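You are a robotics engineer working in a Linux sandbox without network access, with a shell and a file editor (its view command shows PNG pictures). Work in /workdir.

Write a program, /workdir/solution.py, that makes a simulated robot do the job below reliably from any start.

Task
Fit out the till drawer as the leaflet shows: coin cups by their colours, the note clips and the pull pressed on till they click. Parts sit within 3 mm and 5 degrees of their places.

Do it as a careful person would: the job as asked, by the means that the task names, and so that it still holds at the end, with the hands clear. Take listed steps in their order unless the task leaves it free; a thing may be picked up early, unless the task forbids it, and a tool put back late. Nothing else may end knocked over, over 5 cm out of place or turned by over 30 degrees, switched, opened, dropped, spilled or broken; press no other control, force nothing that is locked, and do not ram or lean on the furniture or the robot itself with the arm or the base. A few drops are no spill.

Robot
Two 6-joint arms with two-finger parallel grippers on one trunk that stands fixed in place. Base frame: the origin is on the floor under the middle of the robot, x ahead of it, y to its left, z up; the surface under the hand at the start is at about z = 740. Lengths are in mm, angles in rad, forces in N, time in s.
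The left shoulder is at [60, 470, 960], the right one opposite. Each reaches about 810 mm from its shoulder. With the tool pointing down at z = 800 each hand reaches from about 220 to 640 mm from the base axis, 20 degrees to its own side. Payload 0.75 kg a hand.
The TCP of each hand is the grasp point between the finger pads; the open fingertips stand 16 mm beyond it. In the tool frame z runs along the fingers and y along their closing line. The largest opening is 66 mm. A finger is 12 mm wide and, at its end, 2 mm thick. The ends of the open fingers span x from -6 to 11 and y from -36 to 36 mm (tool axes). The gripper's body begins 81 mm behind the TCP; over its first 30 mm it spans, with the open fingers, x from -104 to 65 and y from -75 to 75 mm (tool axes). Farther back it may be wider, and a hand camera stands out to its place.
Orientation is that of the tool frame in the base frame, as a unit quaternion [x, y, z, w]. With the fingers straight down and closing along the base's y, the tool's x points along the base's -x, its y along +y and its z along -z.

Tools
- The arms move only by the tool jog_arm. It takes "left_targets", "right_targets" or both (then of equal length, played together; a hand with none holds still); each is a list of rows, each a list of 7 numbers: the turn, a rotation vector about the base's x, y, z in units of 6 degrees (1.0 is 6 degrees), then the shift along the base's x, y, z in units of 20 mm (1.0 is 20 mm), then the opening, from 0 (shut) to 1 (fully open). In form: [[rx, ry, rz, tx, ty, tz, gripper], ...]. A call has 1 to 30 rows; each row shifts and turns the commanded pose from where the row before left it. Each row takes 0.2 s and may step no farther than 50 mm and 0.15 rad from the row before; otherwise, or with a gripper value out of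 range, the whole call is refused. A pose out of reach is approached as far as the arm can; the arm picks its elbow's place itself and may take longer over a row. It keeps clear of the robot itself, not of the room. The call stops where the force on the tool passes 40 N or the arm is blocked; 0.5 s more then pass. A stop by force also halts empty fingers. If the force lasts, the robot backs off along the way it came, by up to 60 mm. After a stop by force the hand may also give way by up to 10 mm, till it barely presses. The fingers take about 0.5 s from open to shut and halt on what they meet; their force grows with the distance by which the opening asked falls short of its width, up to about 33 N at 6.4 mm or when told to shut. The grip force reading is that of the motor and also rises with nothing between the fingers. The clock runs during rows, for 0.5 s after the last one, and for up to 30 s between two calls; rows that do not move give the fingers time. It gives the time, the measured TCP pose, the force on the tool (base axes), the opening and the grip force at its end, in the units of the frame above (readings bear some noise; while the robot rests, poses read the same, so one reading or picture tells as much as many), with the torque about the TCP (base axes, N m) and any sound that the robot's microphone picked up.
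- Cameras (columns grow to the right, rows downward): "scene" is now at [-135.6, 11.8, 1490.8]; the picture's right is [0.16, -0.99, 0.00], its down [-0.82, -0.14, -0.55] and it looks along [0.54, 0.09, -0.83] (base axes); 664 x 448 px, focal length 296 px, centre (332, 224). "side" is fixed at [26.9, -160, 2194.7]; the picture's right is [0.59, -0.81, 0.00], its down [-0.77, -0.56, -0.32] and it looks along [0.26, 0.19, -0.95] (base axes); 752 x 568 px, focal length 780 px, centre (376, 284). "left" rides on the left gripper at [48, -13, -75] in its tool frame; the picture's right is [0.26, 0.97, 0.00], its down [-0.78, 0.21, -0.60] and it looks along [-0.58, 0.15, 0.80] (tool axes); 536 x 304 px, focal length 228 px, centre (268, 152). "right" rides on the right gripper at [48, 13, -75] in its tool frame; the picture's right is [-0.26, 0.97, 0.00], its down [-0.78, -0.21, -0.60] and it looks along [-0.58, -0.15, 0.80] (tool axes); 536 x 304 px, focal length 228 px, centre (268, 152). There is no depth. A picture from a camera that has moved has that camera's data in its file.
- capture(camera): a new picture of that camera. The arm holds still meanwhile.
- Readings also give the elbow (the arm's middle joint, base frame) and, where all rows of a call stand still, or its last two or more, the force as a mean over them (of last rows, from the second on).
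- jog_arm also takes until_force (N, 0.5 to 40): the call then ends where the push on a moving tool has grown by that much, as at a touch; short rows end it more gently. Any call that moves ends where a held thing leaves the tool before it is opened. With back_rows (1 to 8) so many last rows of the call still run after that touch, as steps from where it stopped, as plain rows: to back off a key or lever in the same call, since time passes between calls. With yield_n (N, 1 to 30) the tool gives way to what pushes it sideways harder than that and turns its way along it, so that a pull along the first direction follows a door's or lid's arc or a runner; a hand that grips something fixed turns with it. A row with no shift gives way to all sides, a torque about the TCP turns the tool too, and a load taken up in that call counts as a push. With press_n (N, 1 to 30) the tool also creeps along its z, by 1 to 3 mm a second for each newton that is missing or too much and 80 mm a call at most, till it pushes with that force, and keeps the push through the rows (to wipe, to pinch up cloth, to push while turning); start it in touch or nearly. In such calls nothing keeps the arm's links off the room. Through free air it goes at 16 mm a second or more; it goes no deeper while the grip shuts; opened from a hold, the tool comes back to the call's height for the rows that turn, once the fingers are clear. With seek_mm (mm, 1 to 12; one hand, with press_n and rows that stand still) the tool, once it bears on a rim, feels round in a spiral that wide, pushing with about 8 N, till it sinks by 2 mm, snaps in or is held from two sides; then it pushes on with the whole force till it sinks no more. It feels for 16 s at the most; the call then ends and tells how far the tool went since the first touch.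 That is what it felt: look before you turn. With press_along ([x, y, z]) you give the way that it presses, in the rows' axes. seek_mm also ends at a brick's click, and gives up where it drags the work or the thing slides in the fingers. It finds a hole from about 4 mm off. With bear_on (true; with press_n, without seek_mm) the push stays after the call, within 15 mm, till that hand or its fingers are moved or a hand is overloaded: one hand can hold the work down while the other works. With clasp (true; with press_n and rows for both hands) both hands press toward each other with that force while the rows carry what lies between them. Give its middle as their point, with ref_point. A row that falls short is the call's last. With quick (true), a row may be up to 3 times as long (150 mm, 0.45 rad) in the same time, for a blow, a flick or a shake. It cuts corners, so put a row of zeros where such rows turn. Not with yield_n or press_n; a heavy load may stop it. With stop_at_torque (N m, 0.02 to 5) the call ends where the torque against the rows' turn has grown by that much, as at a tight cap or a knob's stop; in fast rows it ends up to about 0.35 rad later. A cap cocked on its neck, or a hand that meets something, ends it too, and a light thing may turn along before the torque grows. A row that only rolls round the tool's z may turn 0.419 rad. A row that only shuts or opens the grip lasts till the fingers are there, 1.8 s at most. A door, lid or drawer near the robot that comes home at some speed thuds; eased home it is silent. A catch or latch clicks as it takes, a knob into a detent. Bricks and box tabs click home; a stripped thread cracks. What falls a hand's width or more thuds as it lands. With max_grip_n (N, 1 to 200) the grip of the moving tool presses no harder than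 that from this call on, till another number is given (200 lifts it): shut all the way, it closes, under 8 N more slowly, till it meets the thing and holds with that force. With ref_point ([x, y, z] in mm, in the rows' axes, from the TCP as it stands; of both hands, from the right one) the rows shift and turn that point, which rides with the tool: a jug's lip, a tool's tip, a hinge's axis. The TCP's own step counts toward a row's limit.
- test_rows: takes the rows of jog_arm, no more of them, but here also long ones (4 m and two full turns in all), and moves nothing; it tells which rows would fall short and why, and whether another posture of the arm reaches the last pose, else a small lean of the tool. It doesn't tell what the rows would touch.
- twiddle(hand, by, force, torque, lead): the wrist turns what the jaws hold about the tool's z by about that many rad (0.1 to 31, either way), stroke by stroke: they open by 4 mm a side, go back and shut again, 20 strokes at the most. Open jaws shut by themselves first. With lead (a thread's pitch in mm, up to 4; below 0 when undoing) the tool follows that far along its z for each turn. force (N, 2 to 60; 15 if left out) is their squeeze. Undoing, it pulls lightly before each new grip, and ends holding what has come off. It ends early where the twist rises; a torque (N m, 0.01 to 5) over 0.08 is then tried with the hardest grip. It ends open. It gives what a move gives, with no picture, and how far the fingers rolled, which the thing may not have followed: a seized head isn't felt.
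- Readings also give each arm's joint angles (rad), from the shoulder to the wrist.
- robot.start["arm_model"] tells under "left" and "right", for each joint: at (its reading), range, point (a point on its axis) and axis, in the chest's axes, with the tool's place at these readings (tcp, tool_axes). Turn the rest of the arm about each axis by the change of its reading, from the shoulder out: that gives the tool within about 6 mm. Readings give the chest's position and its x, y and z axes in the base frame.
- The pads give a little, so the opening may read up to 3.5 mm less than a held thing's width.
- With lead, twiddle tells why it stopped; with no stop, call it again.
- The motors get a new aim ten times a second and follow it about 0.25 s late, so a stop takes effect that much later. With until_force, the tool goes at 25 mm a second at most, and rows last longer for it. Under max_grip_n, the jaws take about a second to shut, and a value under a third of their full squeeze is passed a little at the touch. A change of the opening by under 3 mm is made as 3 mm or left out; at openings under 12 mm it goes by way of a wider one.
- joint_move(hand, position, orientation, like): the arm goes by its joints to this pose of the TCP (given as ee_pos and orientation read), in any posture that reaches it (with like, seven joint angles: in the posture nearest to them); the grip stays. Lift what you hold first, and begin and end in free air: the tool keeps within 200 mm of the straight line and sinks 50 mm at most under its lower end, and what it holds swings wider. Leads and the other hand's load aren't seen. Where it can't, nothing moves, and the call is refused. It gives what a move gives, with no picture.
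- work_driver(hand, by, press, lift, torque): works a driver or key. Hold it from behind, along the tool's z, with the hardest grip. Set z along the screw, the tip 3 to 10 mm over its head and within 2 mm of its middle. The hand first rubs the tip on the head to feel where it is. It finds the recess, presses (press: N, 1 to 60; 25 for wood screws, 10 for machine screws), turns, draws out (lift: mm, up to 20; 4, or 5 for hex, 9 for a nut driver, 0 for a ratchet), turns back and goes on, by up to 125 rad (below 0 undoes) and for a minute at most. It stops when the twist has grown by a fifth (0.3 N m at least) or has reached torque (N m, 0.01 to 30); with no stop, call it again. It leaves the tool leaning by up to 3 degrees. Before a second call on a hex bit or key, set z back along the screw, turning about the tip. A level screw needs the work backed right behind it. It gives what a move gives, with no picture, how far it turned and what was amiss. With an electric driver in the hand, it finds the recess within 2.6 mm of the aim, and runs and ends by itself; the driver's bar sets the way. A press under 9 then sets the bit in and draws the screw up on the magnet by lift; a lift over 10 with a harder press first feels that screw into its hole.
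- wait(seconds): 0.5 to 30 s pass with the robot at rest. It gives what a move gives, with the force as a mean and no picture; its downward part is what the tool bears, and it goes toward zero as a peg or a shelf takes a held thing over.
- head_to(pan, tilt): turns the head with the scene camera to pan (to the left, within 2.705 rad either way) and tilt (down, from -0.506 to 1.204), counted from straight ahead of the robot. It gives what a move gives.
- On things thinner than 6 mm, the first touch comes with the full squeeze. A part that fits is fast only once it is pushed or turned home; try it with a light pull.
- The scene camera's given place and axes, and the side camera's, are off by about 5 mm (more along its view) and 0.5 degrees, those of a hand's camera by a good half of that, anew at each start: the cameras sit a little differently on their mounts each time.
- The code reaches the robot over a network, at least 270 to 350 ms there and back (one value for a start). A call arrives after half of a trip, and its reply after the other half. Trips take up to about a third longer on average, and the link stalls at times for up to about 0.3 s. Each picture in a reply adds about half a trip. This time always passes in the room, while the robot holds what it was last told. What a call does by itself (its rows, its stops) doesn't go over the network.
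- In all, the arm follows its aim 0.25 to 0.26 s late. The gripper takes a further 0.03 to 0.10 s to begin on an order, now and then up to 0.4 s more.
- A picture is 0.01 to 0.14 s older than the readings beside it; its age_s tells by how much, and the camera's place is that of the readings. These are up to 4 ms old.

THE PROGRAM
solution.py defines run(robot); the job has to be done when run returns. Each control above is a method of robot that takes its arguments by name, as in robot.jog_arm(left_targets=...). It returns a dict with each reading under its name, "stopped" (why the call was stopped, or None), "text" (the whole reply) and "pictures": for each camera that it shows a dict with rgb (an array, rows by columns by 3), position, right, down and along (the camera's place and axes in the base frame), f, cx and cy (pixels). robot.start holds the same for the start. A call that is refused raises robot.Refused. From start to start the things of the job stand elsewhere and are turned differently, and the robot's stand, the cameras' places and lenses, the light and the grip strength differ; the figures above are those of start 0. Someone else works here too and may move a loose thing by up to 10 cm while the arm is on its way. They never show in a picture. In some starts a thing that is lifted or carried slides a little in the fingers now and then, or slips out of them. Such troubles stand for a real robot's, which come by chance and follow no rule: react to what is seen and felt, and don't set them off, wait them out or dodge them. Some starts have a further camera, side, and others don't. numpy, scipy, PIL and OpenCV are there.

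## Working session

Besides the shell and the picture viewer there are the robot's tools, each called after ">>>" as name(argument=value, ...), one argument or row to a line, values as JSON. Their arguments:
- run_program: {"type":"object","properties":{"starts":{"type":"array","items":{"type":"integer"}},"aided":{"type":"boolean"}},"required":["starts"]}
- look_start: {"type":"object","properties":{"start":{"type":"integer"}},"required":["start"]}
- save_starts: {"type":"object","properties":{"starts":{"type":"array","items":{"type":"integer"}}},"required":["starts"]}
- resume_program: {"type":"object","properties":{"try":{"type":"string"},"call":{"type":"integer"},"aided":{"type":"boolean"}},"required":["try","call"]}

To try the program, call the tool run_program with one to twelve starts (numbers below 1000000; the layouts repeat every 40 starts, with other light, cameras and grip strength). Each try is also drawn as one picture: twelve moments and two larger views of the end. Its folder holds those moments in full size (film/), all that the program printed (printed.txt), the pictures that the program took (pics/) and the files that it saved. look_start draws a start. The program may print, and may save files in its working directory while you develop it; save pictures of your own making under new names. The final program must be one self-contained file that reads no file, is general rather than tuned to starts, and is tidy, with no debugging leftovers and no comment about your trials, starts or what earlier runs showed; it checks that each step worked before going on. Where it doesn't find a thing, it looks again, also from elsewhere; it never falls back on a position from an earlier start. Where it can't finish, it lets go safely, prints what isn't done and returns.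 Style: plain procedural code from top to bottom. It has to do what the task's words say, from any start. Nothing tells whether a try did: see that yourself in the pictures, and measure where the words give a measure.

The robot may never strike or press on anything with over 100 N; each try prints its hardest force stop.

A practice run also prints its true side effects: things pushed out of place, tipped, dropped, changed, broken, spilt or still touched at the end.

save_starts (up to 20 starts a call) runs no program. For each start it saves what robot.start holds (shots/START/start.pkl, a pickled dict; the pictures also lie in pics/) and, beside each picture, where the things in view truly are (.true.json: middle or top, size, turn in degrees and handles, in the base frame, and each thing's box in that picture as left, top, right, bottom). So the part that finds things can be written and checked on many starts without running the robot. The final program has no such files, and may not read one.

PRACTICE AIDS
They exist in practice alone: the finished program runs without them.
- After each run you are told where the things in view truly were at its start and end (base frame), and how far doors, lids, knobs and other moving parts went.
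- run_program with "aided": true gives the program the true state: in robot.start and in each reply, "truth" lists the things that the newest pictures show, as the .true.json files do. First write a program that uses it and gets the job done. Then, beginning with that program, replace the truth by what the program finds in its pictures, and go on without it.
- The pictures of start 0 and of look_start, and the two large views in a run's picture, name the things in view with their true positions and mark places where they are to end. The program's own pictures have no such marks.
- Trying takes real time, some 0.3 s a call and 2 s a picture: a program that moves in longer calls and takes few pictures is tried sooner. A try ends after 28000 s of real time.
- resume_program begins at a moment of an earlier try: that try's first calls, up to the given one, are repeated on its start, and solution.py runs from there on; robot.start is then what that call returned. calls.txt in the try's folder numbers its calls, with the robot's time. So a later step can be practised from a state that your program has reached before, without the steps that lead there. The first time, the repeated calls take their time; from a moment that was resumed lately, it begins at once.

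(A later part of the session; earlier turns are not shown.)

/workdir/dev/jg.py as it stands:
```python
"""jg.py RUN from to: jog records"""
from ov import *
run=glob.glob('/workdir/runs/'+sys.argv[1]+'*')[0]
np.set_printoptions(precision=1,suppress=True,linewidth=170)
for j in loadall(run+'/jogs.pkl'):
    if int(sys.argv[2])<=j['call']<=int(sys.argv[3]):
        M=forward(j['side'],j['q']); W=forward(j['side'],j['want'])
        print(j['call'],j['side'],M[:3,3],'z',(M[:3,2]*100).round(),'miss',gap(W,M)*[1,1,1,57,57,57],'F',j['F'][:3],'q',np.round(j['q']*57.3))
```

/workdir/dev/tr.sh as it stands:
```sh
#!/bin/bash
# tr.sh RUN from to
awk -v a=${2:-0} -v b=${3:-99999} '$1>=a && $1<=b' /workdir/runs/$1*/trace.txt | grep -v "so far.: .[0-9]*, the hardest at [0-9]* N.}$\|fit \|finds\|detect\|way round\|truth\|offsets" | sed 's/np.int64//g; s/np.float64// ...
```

```bash
cd /workdir/dev; python3 ov.py 054_start183 4 0.55 636 661 669 676 689 701 755 756 810 815 820 827; python3 jg.py 054_start183 648 703; python3 jg.py 054_start183 790 822
```

```text
648 1 [362.2 -51.3 845.9] z [ 22.  -8. -97.] miss [ 0.7 -1.2  1.8 -0.3  0.3 -0.2] F [ 3.  -5.8  1. ] q [  63.   52.   49.  -10.   69. -119.]
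650 1 [364.3 -49.7 832.4] z [ 23.  -7. -97.] miss [ 0.5  0.6 -3.1  0.3  0.1  0.3] F [-0.5  3.   1.7] q [  63.   53.   49.  -11.   68. -118.]
652 1 [362.9 -49.7 832.5] z [ 22.  -7. -97.] miss [-0.9  0.6 -3.   0.5  0.6 -0.1] F [-2.4  6.2 -0.1] q [  63.   53.   49.  -10.   68. -118.]
654 1 [362.4 -48.9 833.7] z [ 23.  -7. -97.] miss [-1.5  1.2 -1.8  0.3  0.4  0. ] F [-3.6  8.6  0.1] q [  63.   53.   50.  -11.   68. -118.]
656 1 [363.3 -49.6 834.8] z [ 23.  -7. -97.] miss [-0.5  0.8 -0.8  0.2  0.3  0. ] F [-3.5  6.9  0.6] q [  63.   53.   50.  -11.   68. -118.]
659 1 [366.4 -53.2 824.7] z [ 24.  -8. -97.] miss [ 0.5 -2.7 -1.8 -0.6 -0.5 -0.1] F [ 3.4 -6.8 -0.3] q [  63.   54.   50.  -11.   66. -118.]
660 1 [367.  -52.7 825.5] z [ 24.  -8. -97.] miss [ 0.3 -2.1  2.  -0.5 -0.5 -0. ] F [-4.8  7.   0.3] q [  63.   54.   50.  -11.   66. -118.]
662 1 [366.7 -51.6 823.5] z [ 26.  -8. -96.] miss [-0.2 -1.2 -3.7 -0.2  0.1  0.1] F [  5.2 -10.7  -2.6] q [  63.   53.   51.  -12.   65. -117.]
664 1 [367.5 -51.3 817.2] z [ 26.  -8. -96.] miss [ 0.1 -0.9  0.1 -0.2 -0.3 -0.1] F [ 1.4 -3.2 -0.3] q [  63.   54.   52.  -13.   64. -116.]
665 1 [367.4 -51.4 816.3] z [ 26.  -8. -96.] miss [-0.  -1.   2.2 -0.1 -0.3 -0.1] F [-5.2 10.   4.1] q [  63.   54.   52.  -13.   64. -116.]
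667 1 [367.7 -52.  814.9] z [ 27.  -8. -96.] miss [ 0.3 -1.3  8.2 -0.3 -0.6 -0.1] F [-1.3  0.2  9.2] q [  63.   54.   52.  -13.   63. -116.]
668 1 [368.4 -52.8 814.2] z [ 27.  -8. -96.] miss [ 1.  -2.2 14.6 -0.5 -0.7 -0.1] F [-5.5  7.1 12.7] q [  63.   54.   52.  -13.   63. -116.]
670 1 [367.9 -53.2 847.1] z [ 27.  -8. -96.] miss [-0.5 -0.4 -2.8  0.2  0.1  0.1] F [ 0.5 -0.9 -3.3] q [  63.   52.   49.  -12.   68. -117.]
673 -1 [ 426.5 -121.1  836.2] z [-30.  35. -89.] miss [-4.9  0.3 -9.7 -0.8  0.9 -0. ] F [-6.5 -5.1  1.1] q [ 33.  41.  76.  29.  70. -94.]
675 -1 [ 438.8 -170.5  871.3] z [-16.  12. -98.] miss [ 0.9  0.   2.3  0.4 -0.2  0.2] F [0.9 1.3 2.1] q [ 34.  34.  78.  11.  73. -36.]
678 1 [ 335.7  556.2 1008.3] z [   6.   -2. -100.] miss [ 0.8  0.9  6.8  1.3 -1.8  0.1] F [4.5 0.7 1.9] q [-19. -14. 115.   2.  76.  15.]
679 -1 [378.4 -51.5 823.3] z [ 23.  -4. -97.] miss [-1.1  0.7 -1.9  0.   0.  -0.5] F [-2.4 -3.4  1.4] q [  57.   40.   77.  -14.   59. -109.]
682 -1 [379.7 -53.7 808.5] z [ 23.  -5. -97.] miss [ 0.8 -1.4  0.6 -0.5  0.  -0.1] F [0.2 1.  2.6] q [  57.   41.   77.  -15.   58. -109.]
683 -1 [378.2 -51.4 807.1] z [ 23.  -3. -97.] miss [-0.6  0.9  1.2  0.3 -0.   0.2] F [0.4 0.2 1.9] q [  57.   41.   78.  -14.   56. -109.]
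684 -1 [378.5 -52.  775.8] z [ 23.  -3. -97.] miss [-0.1  0.1 -1.2  0.2 -0.1  0.2] F [-0.9  1.4  1.6] q [  57.   44.   78.  -15.   53. -108.]
685 -1 [382.4 -53.3 774. ] z [ 22.  -4. -97.] miss [-3.6 -0.1 -2.9 -0.4  0.3 -0. ] F [-4.8 -6.8  0.8] q [  57.   45.   77.  -15.   54. -109.]
686 -1 [378.4 -52.4 773.7] z [ 22.  -4. -97.] miss [-0.2 -0.3 -3.3 -0.2  0.2 -0. ] F [ 5.5  6.3 -2.6] q [  57.   45.   78.  -15.   53. -108.]
687 -1 [376.2 -54.9 838.7] z [ 22.  -6. -97.] miss [-2.8 -2.2 -5.  -0.6  0.5 -0.1] F [-0.2 -1.1 -3.1] q [  57.   38.   76.  -14.   62. -110.]
690 -1 [ 329.5 -568.8 1006.2] z [   2.   -5. -100.] miss [ 1.2 -3.6  8.  -0.5 -1.7  0.1] F [ 4.5 -0.8  1. ] q [-19. -14. 115.  -2.  77.  11.]
692 1 [365.7 -50.7 858.6] z [ 22.  -6. -97.] miss [-2.7  2.7 -9.6  1.   1.1  0.3] F [-5.3  9.9 -0.2] q [  63.   53.   45.  -10.   73. -119.]
694 1 [366.6 -52.7 853.5] z [ 16.  -7. -99.] miss [ 2.8  0.7 -0.1  0.2 -0.2 -0.2] F [-5.9 10.1 -0.3] q [  62.   55.   41.   -6.   76. -122.]
696 1 [367.5 -51.  840.5] z [ 15.  -6. -99.] miss [ 1.1  2.6 -4.3  0.4  0.4  0. ] F [-6.1  9.7  0. ] q [  61.   56.   41.   -6.   75. -122.]
698 1 [366.3 -56.4 847.4] z [ 16.  -8. -98.] miss [-0.1 -2.6  2.6 -0.5 -0.3  0.1] F [ 2.  -2.9  2.4] q [  62.   56.   41.   -6.   75. -121.]
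700 1 [366.  -52.5 840.2] z [ 15.  -7. -99.] miss [-0.3  0.8 -4.5  0.1  0.2 -0.2] F [ 3.2 -5.2  0.3] q [  61.   56.   42.   -6.   75. -122.]
791 1 [346.3 102.7 892.8] z [-45. -71. -54.] miss [-1.2 -0.2 -1.3  0.3  0.1 -0.2] F [ 4.8 -2.6 -1.7] q [ 31.  31.  98.  62.  71. -14.]
793 -1 [367.  -54.9 834.5] z [   5.   -2. -100.] miss [-0.6 -0.9 -0.3  0.   0.   0.2] F [1.3 1.  2.3] q [  55.   40.   73.   -3.   66. -118.]
796 -1 [368.5 -54.7 834.6] z [   5.   -3. -100.] miss [ 1.  -0.5 -0.1 -0.3 -0.2 -0. ] F [ 0.1 -0.9  1.9] q [  55.   40.   72.   -3.   67. -118.]
799 -1 [367.  -53.8 835. ] z [   4.   -2. -100.] miss [-0.3  0.2  0.1 -0.1  0.1  0.2] F [0.5 1.  1.8] q [  55.   40.   73.   -3.   67. -118.]
802 -1 [367.8 -55.9 824.7] z [   5.   -3. -100.] miss [-2.  -1.7 -1.1 -0.4  0.  -0. ] F [-3.1 -3.5  1. ] q [  55.   41.   73.   -3.   66. -118.]
803 -1 [369.4 -55.5 823.2] z [   5.   -2. -100.] miss [-1.  -1.2  0.5 -0.1 -0.1  0. ] F [-0.5  0.9  1.9] q [  54.   41.   73.   -3.   65. -118.]
806 -1 [369.1 -55.9 821.6] z [   5.   -3. -100.] miss [-1.6 -1.5 -0.3 -0.2 -0.   0. ] F [-1.3 -0.9  0.9] q [  54.   41.   73.   -3.   65. -118.]
808 -1 [370.2 -56.3 811.2] z [   5.   -3. -100.] miss [-0.9 -1.8 -0.7 -0.2  0.  -0.1] F [-1.8 -4.5  0.8] q [  54.   42.   74.   -3.   64. -118.]
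809 -1 [370.7 -55.4 809.5] z [   5.   -2. -100.] miss [-0.3 -0.9  0.7 -0.  -0.2 -0.2] F [1.8 1.4 1.6] q [  54.   42.   74.   -3.   63. -118.]
812 -1 [370.4 -54.4 803.1] z [   5.   -2. -100.] miss [-0.6  0.1  2.3  0.1 -0.3 -0.1] F [1.1 0.2 1.5] q [  54.   43.   74.   -3.   62. -118.]
813 -1 [370.8 -54.2 796.3] z [   5.   -2. -100.] miss [-0.1  0.3  2.5  0.1 -0.3 -0.1] F [1.1 0.7 1.7] q [  54.   44.   74.   -3.   62. -118.]
817 -1 [367.4 -58.3 801.8] z [   4.   -4. -100.] miss [-2.7 -3.7 -4.3 -1.   0.6  0. ] F [ 2.2  1.9 -3.6] q [  54.   43.   74.   -3.   63. -118.]
818 -1 [368.6 -55.7 861.3] z [   4.   -4. -100.] miss [ 0.7  2.7  1.6  0.2 -0.1 -0.1] F [ 0.6 -0.1 -3.5] q [  55.   39.   70.   -3.   72. -118.]
821 1 [ 334.6  552.8 1005.6] z [   4.   -5. -100.] miss [-0.1 -2.2  4.2 -0.4 -0.7 -0.2] F [2.6 0.8 0.6] q [-19. -14. 115.   4.  77.  14.]
822 -1 [ 337.3 -107.7  835.4] z [ -7.  28. -96.] miss [ 3.4 -0.6  3.6  0.4 -0.9 -0.3] F [ 4.9  4.1 -3. ] q [ 47.  25. 101.  19.  46. -95.]
```

View /workdir/v/m.png

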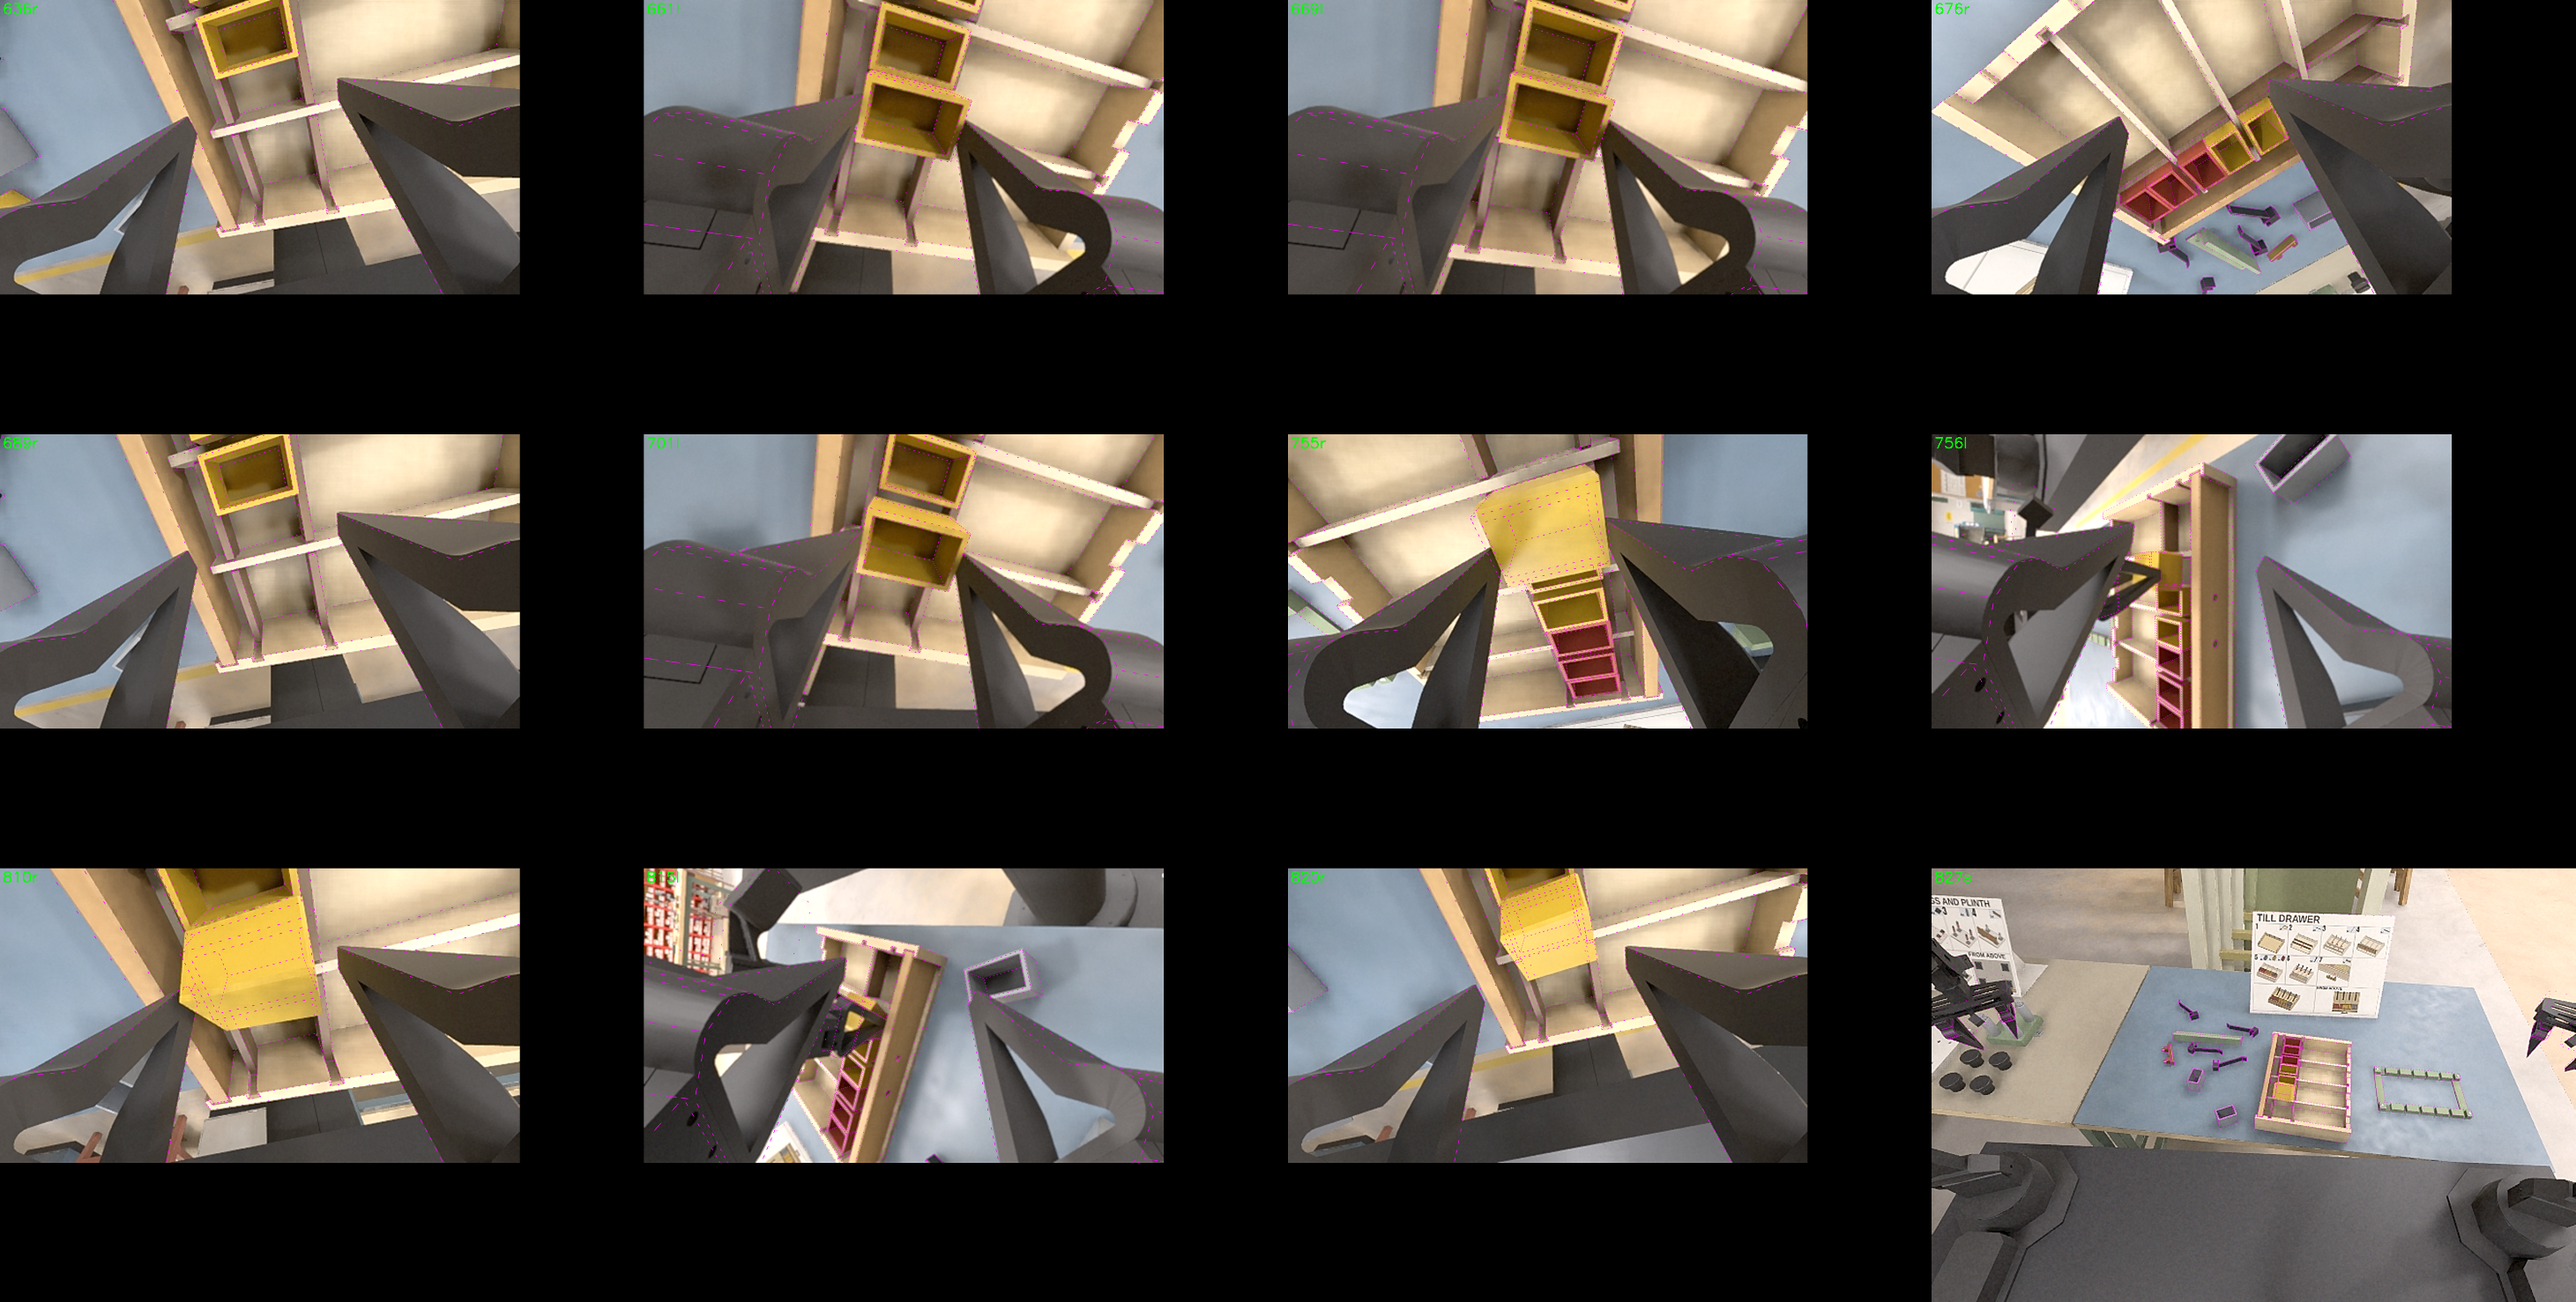

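```bash
cd /workdir/dev; ./tr.sh 054_start183 705 731 170 | grep -v "truth\|doubt\|fit . box\|fit . note\|fit . grey\|fit . pull\|fit . ra"; echo; ./tr.sh 054_start180 608 665 170 | grep -v "truth\|doubt\|fit . box\|fit . note\|fit . grey\|fit . pull\|fit . ra"; ls ../runs/054_start180/v | sort -n | awk -F. '$1>607 && $1<666' | tr '\n' ' ' | sed 's/.png//g'
```

```text
709 1482   unconfirmed yellow cup False 0.33
711 1487   confirmed yellow cup 0.52
711 1487 pick cost 6.94 ['yellow cup', 'left'] [(4), 13]
717 1501 pick cost 6.77 ['yellow cup', 'left'] [(6), 13]
724 1511 closed left yellow cup 49 48.4
725 1513 direct [inf inf]
725 1513 change 6.12 19.29

608 1216 RESULT yellow cup True False [-2.38 -0.86 -1.01] [-1.3  -0.2   0.23]
608 1216 STEP 11 yellow cup cpu 62 real 1892
608 1216 pick cost 2.47 ['yellow cup', 'left'] [(261), 13]
613 1227 TROUBLE the yellow cup is not where it was
621 1242   confirmed yellow cup 0.68
621 1242 pick cost 6.73 ['yellow cup', 'left'] [(61), 13]
628 1254 closed left yellow cup 32 31.8
629 1256 direct [inf inf]
629 1256 change 6.09 inf
638 1273 closed right yellow cup 49 38.5
640 1276 TROUBLE the fingers did not close on the yellow cup as they should
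640 1276 direct [inf inf]
640 1276 change 10.59 inf
650 1294 closed right yellow cup 49 38.8
652 1298 TROUBLE the fingers did not close on the yellow cup as they should
652 1298 direct [inf inf]
652 1298 change 15.09 inf
662 1315 closed right yellow cup 49 38.8
664 1318 TROUBLE the fingers did not close on the yellow cup as they should
664 1318 direct [inf inf]
664 1318 change 19.59 inf
608 611 613 617 619 621 623 625 631 633 635 643 645 647 655 657 659 
```

```bash
cd /workdir; cat src/07_find.py
```

```text
# ---------------------------------------------------------------- finding things whose place is not known

# Brightness, red over green and green over blue, as logarithms counted from the table's.
TONES = dict(table=[(-.7, .7), (-.4, .09), (-.4, .09)], birch=[(-.6, 1.1), (.13, .34), (.19, .52)],
             oak=[(-.9, .7), (.3, .52), (.4, .9)], walnut=[(-2, .25), (.21, .65), (.18, .7)],
             red=[(-2.6, .4), (.6, 2.2), (-.1, .8)], yellow=[(-1.8, .7), (.2, .75), (.65, 3)],
             brass=[(-1.8, 1.1), (.12, .7), (.4, 3)], grey=[(-1.7, .5), (.045, .2), (.01, .17)],
             black=[(-3, -.15), (.02, .32), (-.03, .32)], green=[(-1.2, .6), (-.16, .1), (.2, .7)],
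             white=[(.15, 1.2), (.03, .22), (.02, .24)])
WOOD_TOPS = dict(birch=(.65, .18, .23), walnut=(.02, .3, .27), oak=(.4, .33, .44))
RELIEF_MIDDLE = np.array([950, 950])


def on_level(pic, C, pixels, height):
    """Where the rays through the pixels of a camera at frame C come down to a height."""
    rays = rays_through(pic, pixels) @ C[:3, :3].T
    return C[:3, 3] + rays * ((height - C[Z, 3]) / np.minimum(rays[:, Z], -1e-6))[:, None]


def pixel_grid(pic, step):
    return np.mgrid[:pic.size[1]:step, :pic.size[0]:step][::-1].reshape(2, -1).T


def covered(pic, bodies):
    mask = np.zeros(pic.rgb.shape[:2], 'u1')
    if bodies:
        for outline in stage(pic, bodies, np.zeros(3)).pixels:
            cv2.fillConvexPoly(mask, cv2.convexHull(np.clip(outline, -9000, 9000).round().astype('i4')), 1)
    return mask > 0


def colour_map(camera, colour):
    """How well each pixel suits a colour, from 0 to 1. The table's top serves to balance the white."""
    pic = camera.pic
    if not pic.maps:
        tone, pixels = np.log(cv2.GaussianBlur(pic.rgb, None, .6) + 6) @ MIX.T, pixel_grid(pic, 4)
        spots = on_level(pic, pose(camera), pixels, TABLE)
        free = ~covered(pic, bodies_in_view(camera))[pixels[:, 1], pixels[:, 0]]
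        pixels = pixels[free & (np.abs(spots[:, :2] - [520, 0]) < [190, 520]).all(1)]
        if len(pixels) > 150 or not hasattr(camera, 'table_tone'):
            tones = tone[pixels[:, 1], pixels[:, 0]] if len(pixels) else tone[0]
            warmth = tones[:, 1:].sum(1)
            camera.table_tone = np.median(tones[warmth < np.percentile(warmth, 15) + .2], 0)
        fingers = [(finger.shape, inv(pose(camera)) @ pose(finger)) for arm in world.arms for finger in arm.fingers]
        pic.maps.update(tone=tone - camera.table_tone, open=1 - cv2.dilate(covered(pic, fingers).astype('f4'), np.ones((9, 9))))
    if colour not in pic.maps:
        low, high = np.array(TONES[colour], 'f4').T
        within = np.minimum(pic.maps['tone'] - low, high - pic.maps['tone']) / np.array([.3, .05, .06], 'f4')
        pic.maps[colour] = np.clip(within.min(2) + .5, .55 * (colour == 'birch') * (pic.rgb.min(2) > 235), 1).astype('f4') * pic.maps['open']
    return pic.maps[colour]


def outline_table(camera):
    """Keeps the lines that bound the table's top."""
    suits = cv2.morphologyEx((cv2.medianBlur(colour_map(camera, 'table'), 3) > .5).astype('u1'), cv2.MORPH_OPEN, np.ones((5, 5)))
    _, labels, stats, _ = cv2.connectedComponentsWithStats(suits)
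    pixels = np.argwhere(suits & (stats[labels, cv2.CC_STAT_AREA] > stats[1:, cv2.CC_STAT_AREA].max() / 8))[:, ::-1]
    spots = on_level(camera.pic, pose(camera), pixels, TABLE)[:, :2]
    world.table = ConvexHull(spots[spots[:, X] > PLATFORM + 45]).equations


def over_table(points):
    """How far inside the table's outline each point is."""
    return -(points[..., :2] @ world.table[:, :2].T + world.table[:, 2]).max(-1)


def resting(shape, turn=np.eye(4), height=0):
    """The frame, over the table's top, of a shape that is turned so and rests at that height."""
    return shift(z=height - apply(turn, shape.corners)[..., Z].min()) @ turn @ shift(*-shape.middle * [1, 1, 0])


def standing_at(spots):
    """Frames from rows of (x, y, yaw), on the box's floor where that is under them, else on the table."""
    M = spin(Z, spots[:, 2])
    M[:, :2, 3], M[:, Z, 3] = spots[:, :2], TABLE
    if known(world.box):
        M[:, Z, 3] += FLOOR * in_box(M[:, :3, 3])
    return M


def in_box(points):
    return within(apply(inv(pose(world.box)), points)[..., :2], world.box.shape.low[:2], world.box.shape.high[:2])


def relief():
    """The heights of what is known to lie on the table, in cells of a millimetre."""
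    heights = np.full(2 * RELIEF_MIDDLE[::-1], TABLE, 'f4')
    pieces = [corners for shape, M in bodies_on_table() for corners in apply(M, shape.corners)]
    for corners in sorted(pieces, key=lambda corners: corners[:, Z].max()):
        if corners[:, Z].max() < TABLE + 90:
            cv2.fillConvexPoly(heights, cv2.convexHull((corners[:, :2] + RELIEF_MIDDLE).round().astype('i4')), corners[:, Z].max())
    return cv2.erode(heights, np.ones((3, 3)))


def let_down(shape, rests, spots, ground):
    """Frames from rows of (x, y, yaw, two tilts). The shape lies on the ground, tilted only where that brings it lower."""
    level = spin(Z, spots[:, 2])
    level[:, :2, 3], level[:, Z, 3] = spots[:, :2], TABLE
    if ground is None:
        return level @ rests
    tilts = spots[:, 3:].T.clip(-.75, .75)
    frames = np.vstack([level @ rests, level @ spin(X, tilts[0]) @ spin(Y, tilts[1]) @ rests])
    points = apply(frames, shape.points[::len(shape.points) // 120])
    frames[:, Z, 3] += (sample(ground, points[..., :2] + RELIEF_MIDDLE) - points[..., Z]).max(1)
    level, tilted = np.split(frames, 2)
    return np.where(apply(tilted - level, shape.middle[None])[..., Z:] < -.5, tilted, level)


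def scatter(camera, kind, rests, pixels, rate, ground):
    """Frames at which a thing rests in one of the given ways, drawn over the pixels and bred for a good rating."""
    shape, count, levels = kind.shape, 9000, [0] if ground is None else [0, 0, 10, 30, 50]
    ways, yaws = rng.integers(len(rests), size=count), rng.uniform(*kind.yaws, count)
    anchors = apply(spin(Z, yaws) @ rests[ways], rng.choice(shape.points, (count, 1)))[:, 0]
    under = on_level(camera.pic, pose(camera), rng.choice(pixels, count), TABLE + rng.choice(levels, count) + anchors[:, Z])
    spots = np.c_[(under - anchors)[:, :2], yaws, rng.normal(size=(count, 2)) * .3]
    scores = rate(let_down(shape, rests[ways], spots, ground))
    for keep, size in [(300, .25), (210, .15), (150, .08), (120, .04), (120, .02)]:
        best = np.argsort(-scores)[:keep]
        tries = spots[best, None] + rng.normal(size=(len(best), 16, 5)) * size * np.array([shape.radius, shape.radius, 1.3, 1.3, 1])
        tries[:, 0], ways = spots[best], ways[best]
        rated = rate(let_down(shape, rests[np.repeat(ways, 16)], tries.reshape(-1, 5), ground)).reshape(-1, 16)
        spots, scores = tries[np.arange(len(best)), rated.argmax(1)], rated.max(1)
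    return let_down(shape, rests[ways], spots, ground)


def clues(camera, colour):
    """Two layers over the picture: how well the colour suits and how strong an edge is, where no known thing accounts for them.
    Also the pixels that are worth trying."""
    pic, suits = camera.pic, colour_map(camera, colour)
    hidden, lines = np.zeros(suits.shape, bool), np.zeros(suits.shape, 'u1')
    for shape, M in bodies_in_view(camera):
        mask = covered(pic, [(shape, M)])
        if shape is world.box.shape and world.begun:
            for pixel in project(pic, apply(M, shape.points)).clip(-9000, 9000).astype(int).tolist():
                cv2.circle(lines, pixel, 3, 1, -1)
        elif all(shape is not fixture.shape for fixture in world.fixtures):
            lines |= mask
        if mask.any() and all(shape is not fixture.shape for fixture in world.fixtures) and (suits[mask].mean() > .3 or not world.begun):
            hidden |= mask
    slopes = np.hypot(*(norm(cv2.Sobel(pic.tone, -1, a, 1 - a), axis=2) for a in (0, 1)))
    layers = np.dstack([np.where(hidden, .3, suits), np.where(lines, .2, np.minimum(slopes / 1.2, 1))]).astype('f4')
    layers[[0, -1]] = layers[:, [0, -1]] = .2
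    pixels = np.argwhere((suits > .6) & (~hidden | (layers[..., 1] > .4)))[:, ::-1]
    return layers, pixels[over_table(on_level(pic, pose(camera), pixels, TABLE + 15)) > -world.overhang]


def suggest(camera, kind):
    """Frames at which a thing of this kind, resting or in its holder, covers a patch of its colour; the best first."""
    pic, C, shape = camera.pic, pose(camera), kind.shape
    layers, pixels = clues(camera, shape.colour)
    if len(pixels) < 12:
        return []
    pick = rng.permutation(len(shape.points))[:70]
    points = shape.points[pick]
    probes = np.vstack([shape.inner[pick], points + (2 + 2.5 * (C[Z, 3] - TABLE) / pic.f) * shape.outward[pick], points])

    def rate(frames):
        inner, outer, edge = np.split(sample(layers, project(pic, apply(inv(C) @ frames, probes))), 3, 1)
        return inner[..., 0].mean(1) - .7 * outer[..., 0].mean(1) + .6 * edge[..., 1].mean(1) - .3 * (over_table(frames[:, :3, 3]) < 10)

    def distinct(frames):
        found = []
        for M in frames[np.argsort(-rate(frames))]:
            if len(found) < 10 and over_table(apply(M, shape.middle)) > 10 - world.overhang:
                if all(norm(apply(M, points) - apply(better, points), axis=1).mean() > .2 * shape.radius for better in found):
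                    found.append(M)
        return found

    rests, ground = np.array(kind.rests + kind.landings if world.begun else kind.rests[:kind.usual]), relief() if may_be_perched(kind) else None
    found = distinct(scatter(camera, kind, rests, pixels, rate, ground)) if len(rests) else []
    for holder in world.fixtures:
        if holder.name == kind.holder and known(holder):
            found += distinct(pose(holder) @ kind.homes)
    if world.begun and known(world.box):
        found += [goal_of(place) for place in world.places if place.kind is kind and place.part is None]
    return found


def may_be_perched(kind):
    """Once the work has begun, a part may have fallen onto other things."""
    return world.begun and any(place.kind is kind for place in world.places)


def free_play(kind, M):
    """The spread of a loose thing that seems to lie at frame M."""
    level = any((np.abs(M[Z] - rest[Z] - [0, 0, 0, TABLE]) < [.05, .05, .05, 2.5]).all() for rest in kind.rests + kind.landings)
    return kind.leeway if level or not may_be_perched(kind) else spread_of(5, 5)


def other_wood(camera, shape, M, index):
    """Whether the upper face, next to the given edge points of a wooden shape at frame M, looks like another wood."""
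    rise = shape.outward[index] @ M[Z, :3]
    upper = index[rise > .4]
    if shape.colour not in WOOD_TOPS or len(upper) < 6:
        return False
    points = shape.points[upper] - 2.8 * unit(shape.outward[upper] - np.outer(rise[rise > .4], M[Z, :3]))
    tone = np.median(sample(camera.pic.maps['tone'], project(camera.pic, apply(inv(pose(camera)) @ M, points))), 0)
    return shape.colour != min(WOOD_TOPS, key=lambda wood: norm((tone - WOOD_TOPS[wood]) * [1, 3, 3]))


def judge(camera, thing, M):
    """Fits the thing from frame M on. Gives how sure it is that the thing is there, and the fitted frame."""
    turn = np.kron(np.eye(2), M[:3, :3].T)
    fit = match(camera, thing, M, turn @ free_play(thing.kind, M) @ turn.T)
    if fit is None:
        return 0, M
    M = M @ frame_of(fit.twist)
    inner = project(camera.pic, apply(inv(pose(camera)) @ M, thing.shape.inner)[fit.edges.index])
    suits = sample(colour_map(camera, thing.shape.colour), inner).mean()
    suits -= .5 * (thing is not world.box and other_wood(camera, thing.shape, M, fit.edges.index))
    return (fit.score + .5 * (fit.weakest - fit.score + .05)) * min(1, .3 + suits) * fit.count / (fit.count + 8), M


def judge_all(camera, thing):
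    """Judges each suggested frame. Fits that are not good are begun anew, shifted along the thing's length."""
    finds = sorted((judge(camera, thing, M) for M in suggest(camera, thing.kind)), key=lambda find: -find[0])
    for k in 3 * list(range(len(finds)))[:3]:
        if .15 < finds[k][0] < .6:
            finds[k] = max(finds[k], judge(camera, thing, finds[k][1] @ shift(rng.normal() * thing.shape.radius / 4)), key=lambda find: find[0])
    return finds
```

```bash
cd /workdir/dev; python3 ov.py 054_start180 4 0.62 611 613 621 623 625 631 633 635; cp ../v/m.png ../v/m1.png; python3 ov.py 054_start183 4 0.62 709 711 714 716 719 721 727 729; python3 -c "
import cv2,numpy as np
a=cv2.imread('/workdir/v/m1.png');b=cv2.imread('/workdir/v/m.png');cv2.imwrite('/workdir/v/m.png',np.vstack([a,b]))"; ./tr.sh 054_start180 611 636 170 | grep "yellow"; ./tr.sh 054_start183 705 731 170 | grep "yellow"
```

```text
613 1227 TROUBLE the yellow cup is not where it was
621 1242   confirmed yellow cup 0.68
621 1242 pick cost 6.73 ['yellow cup', 'left'] [(61), 13]
628 1254 closed left yellow cup 32 31.8
709 1482   unconfirmed yellow cup False 0.33
711 1487   confirmed yellow cup 0.52
711 1487 pick cost 6.94 ['yellow cup', 'left'] [(4), 13]
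717 1501 pick cost 6.77 ['yellow cup', 'left'] [(6), 13]
724 1511 closed left yellow cup 49 48.4
```

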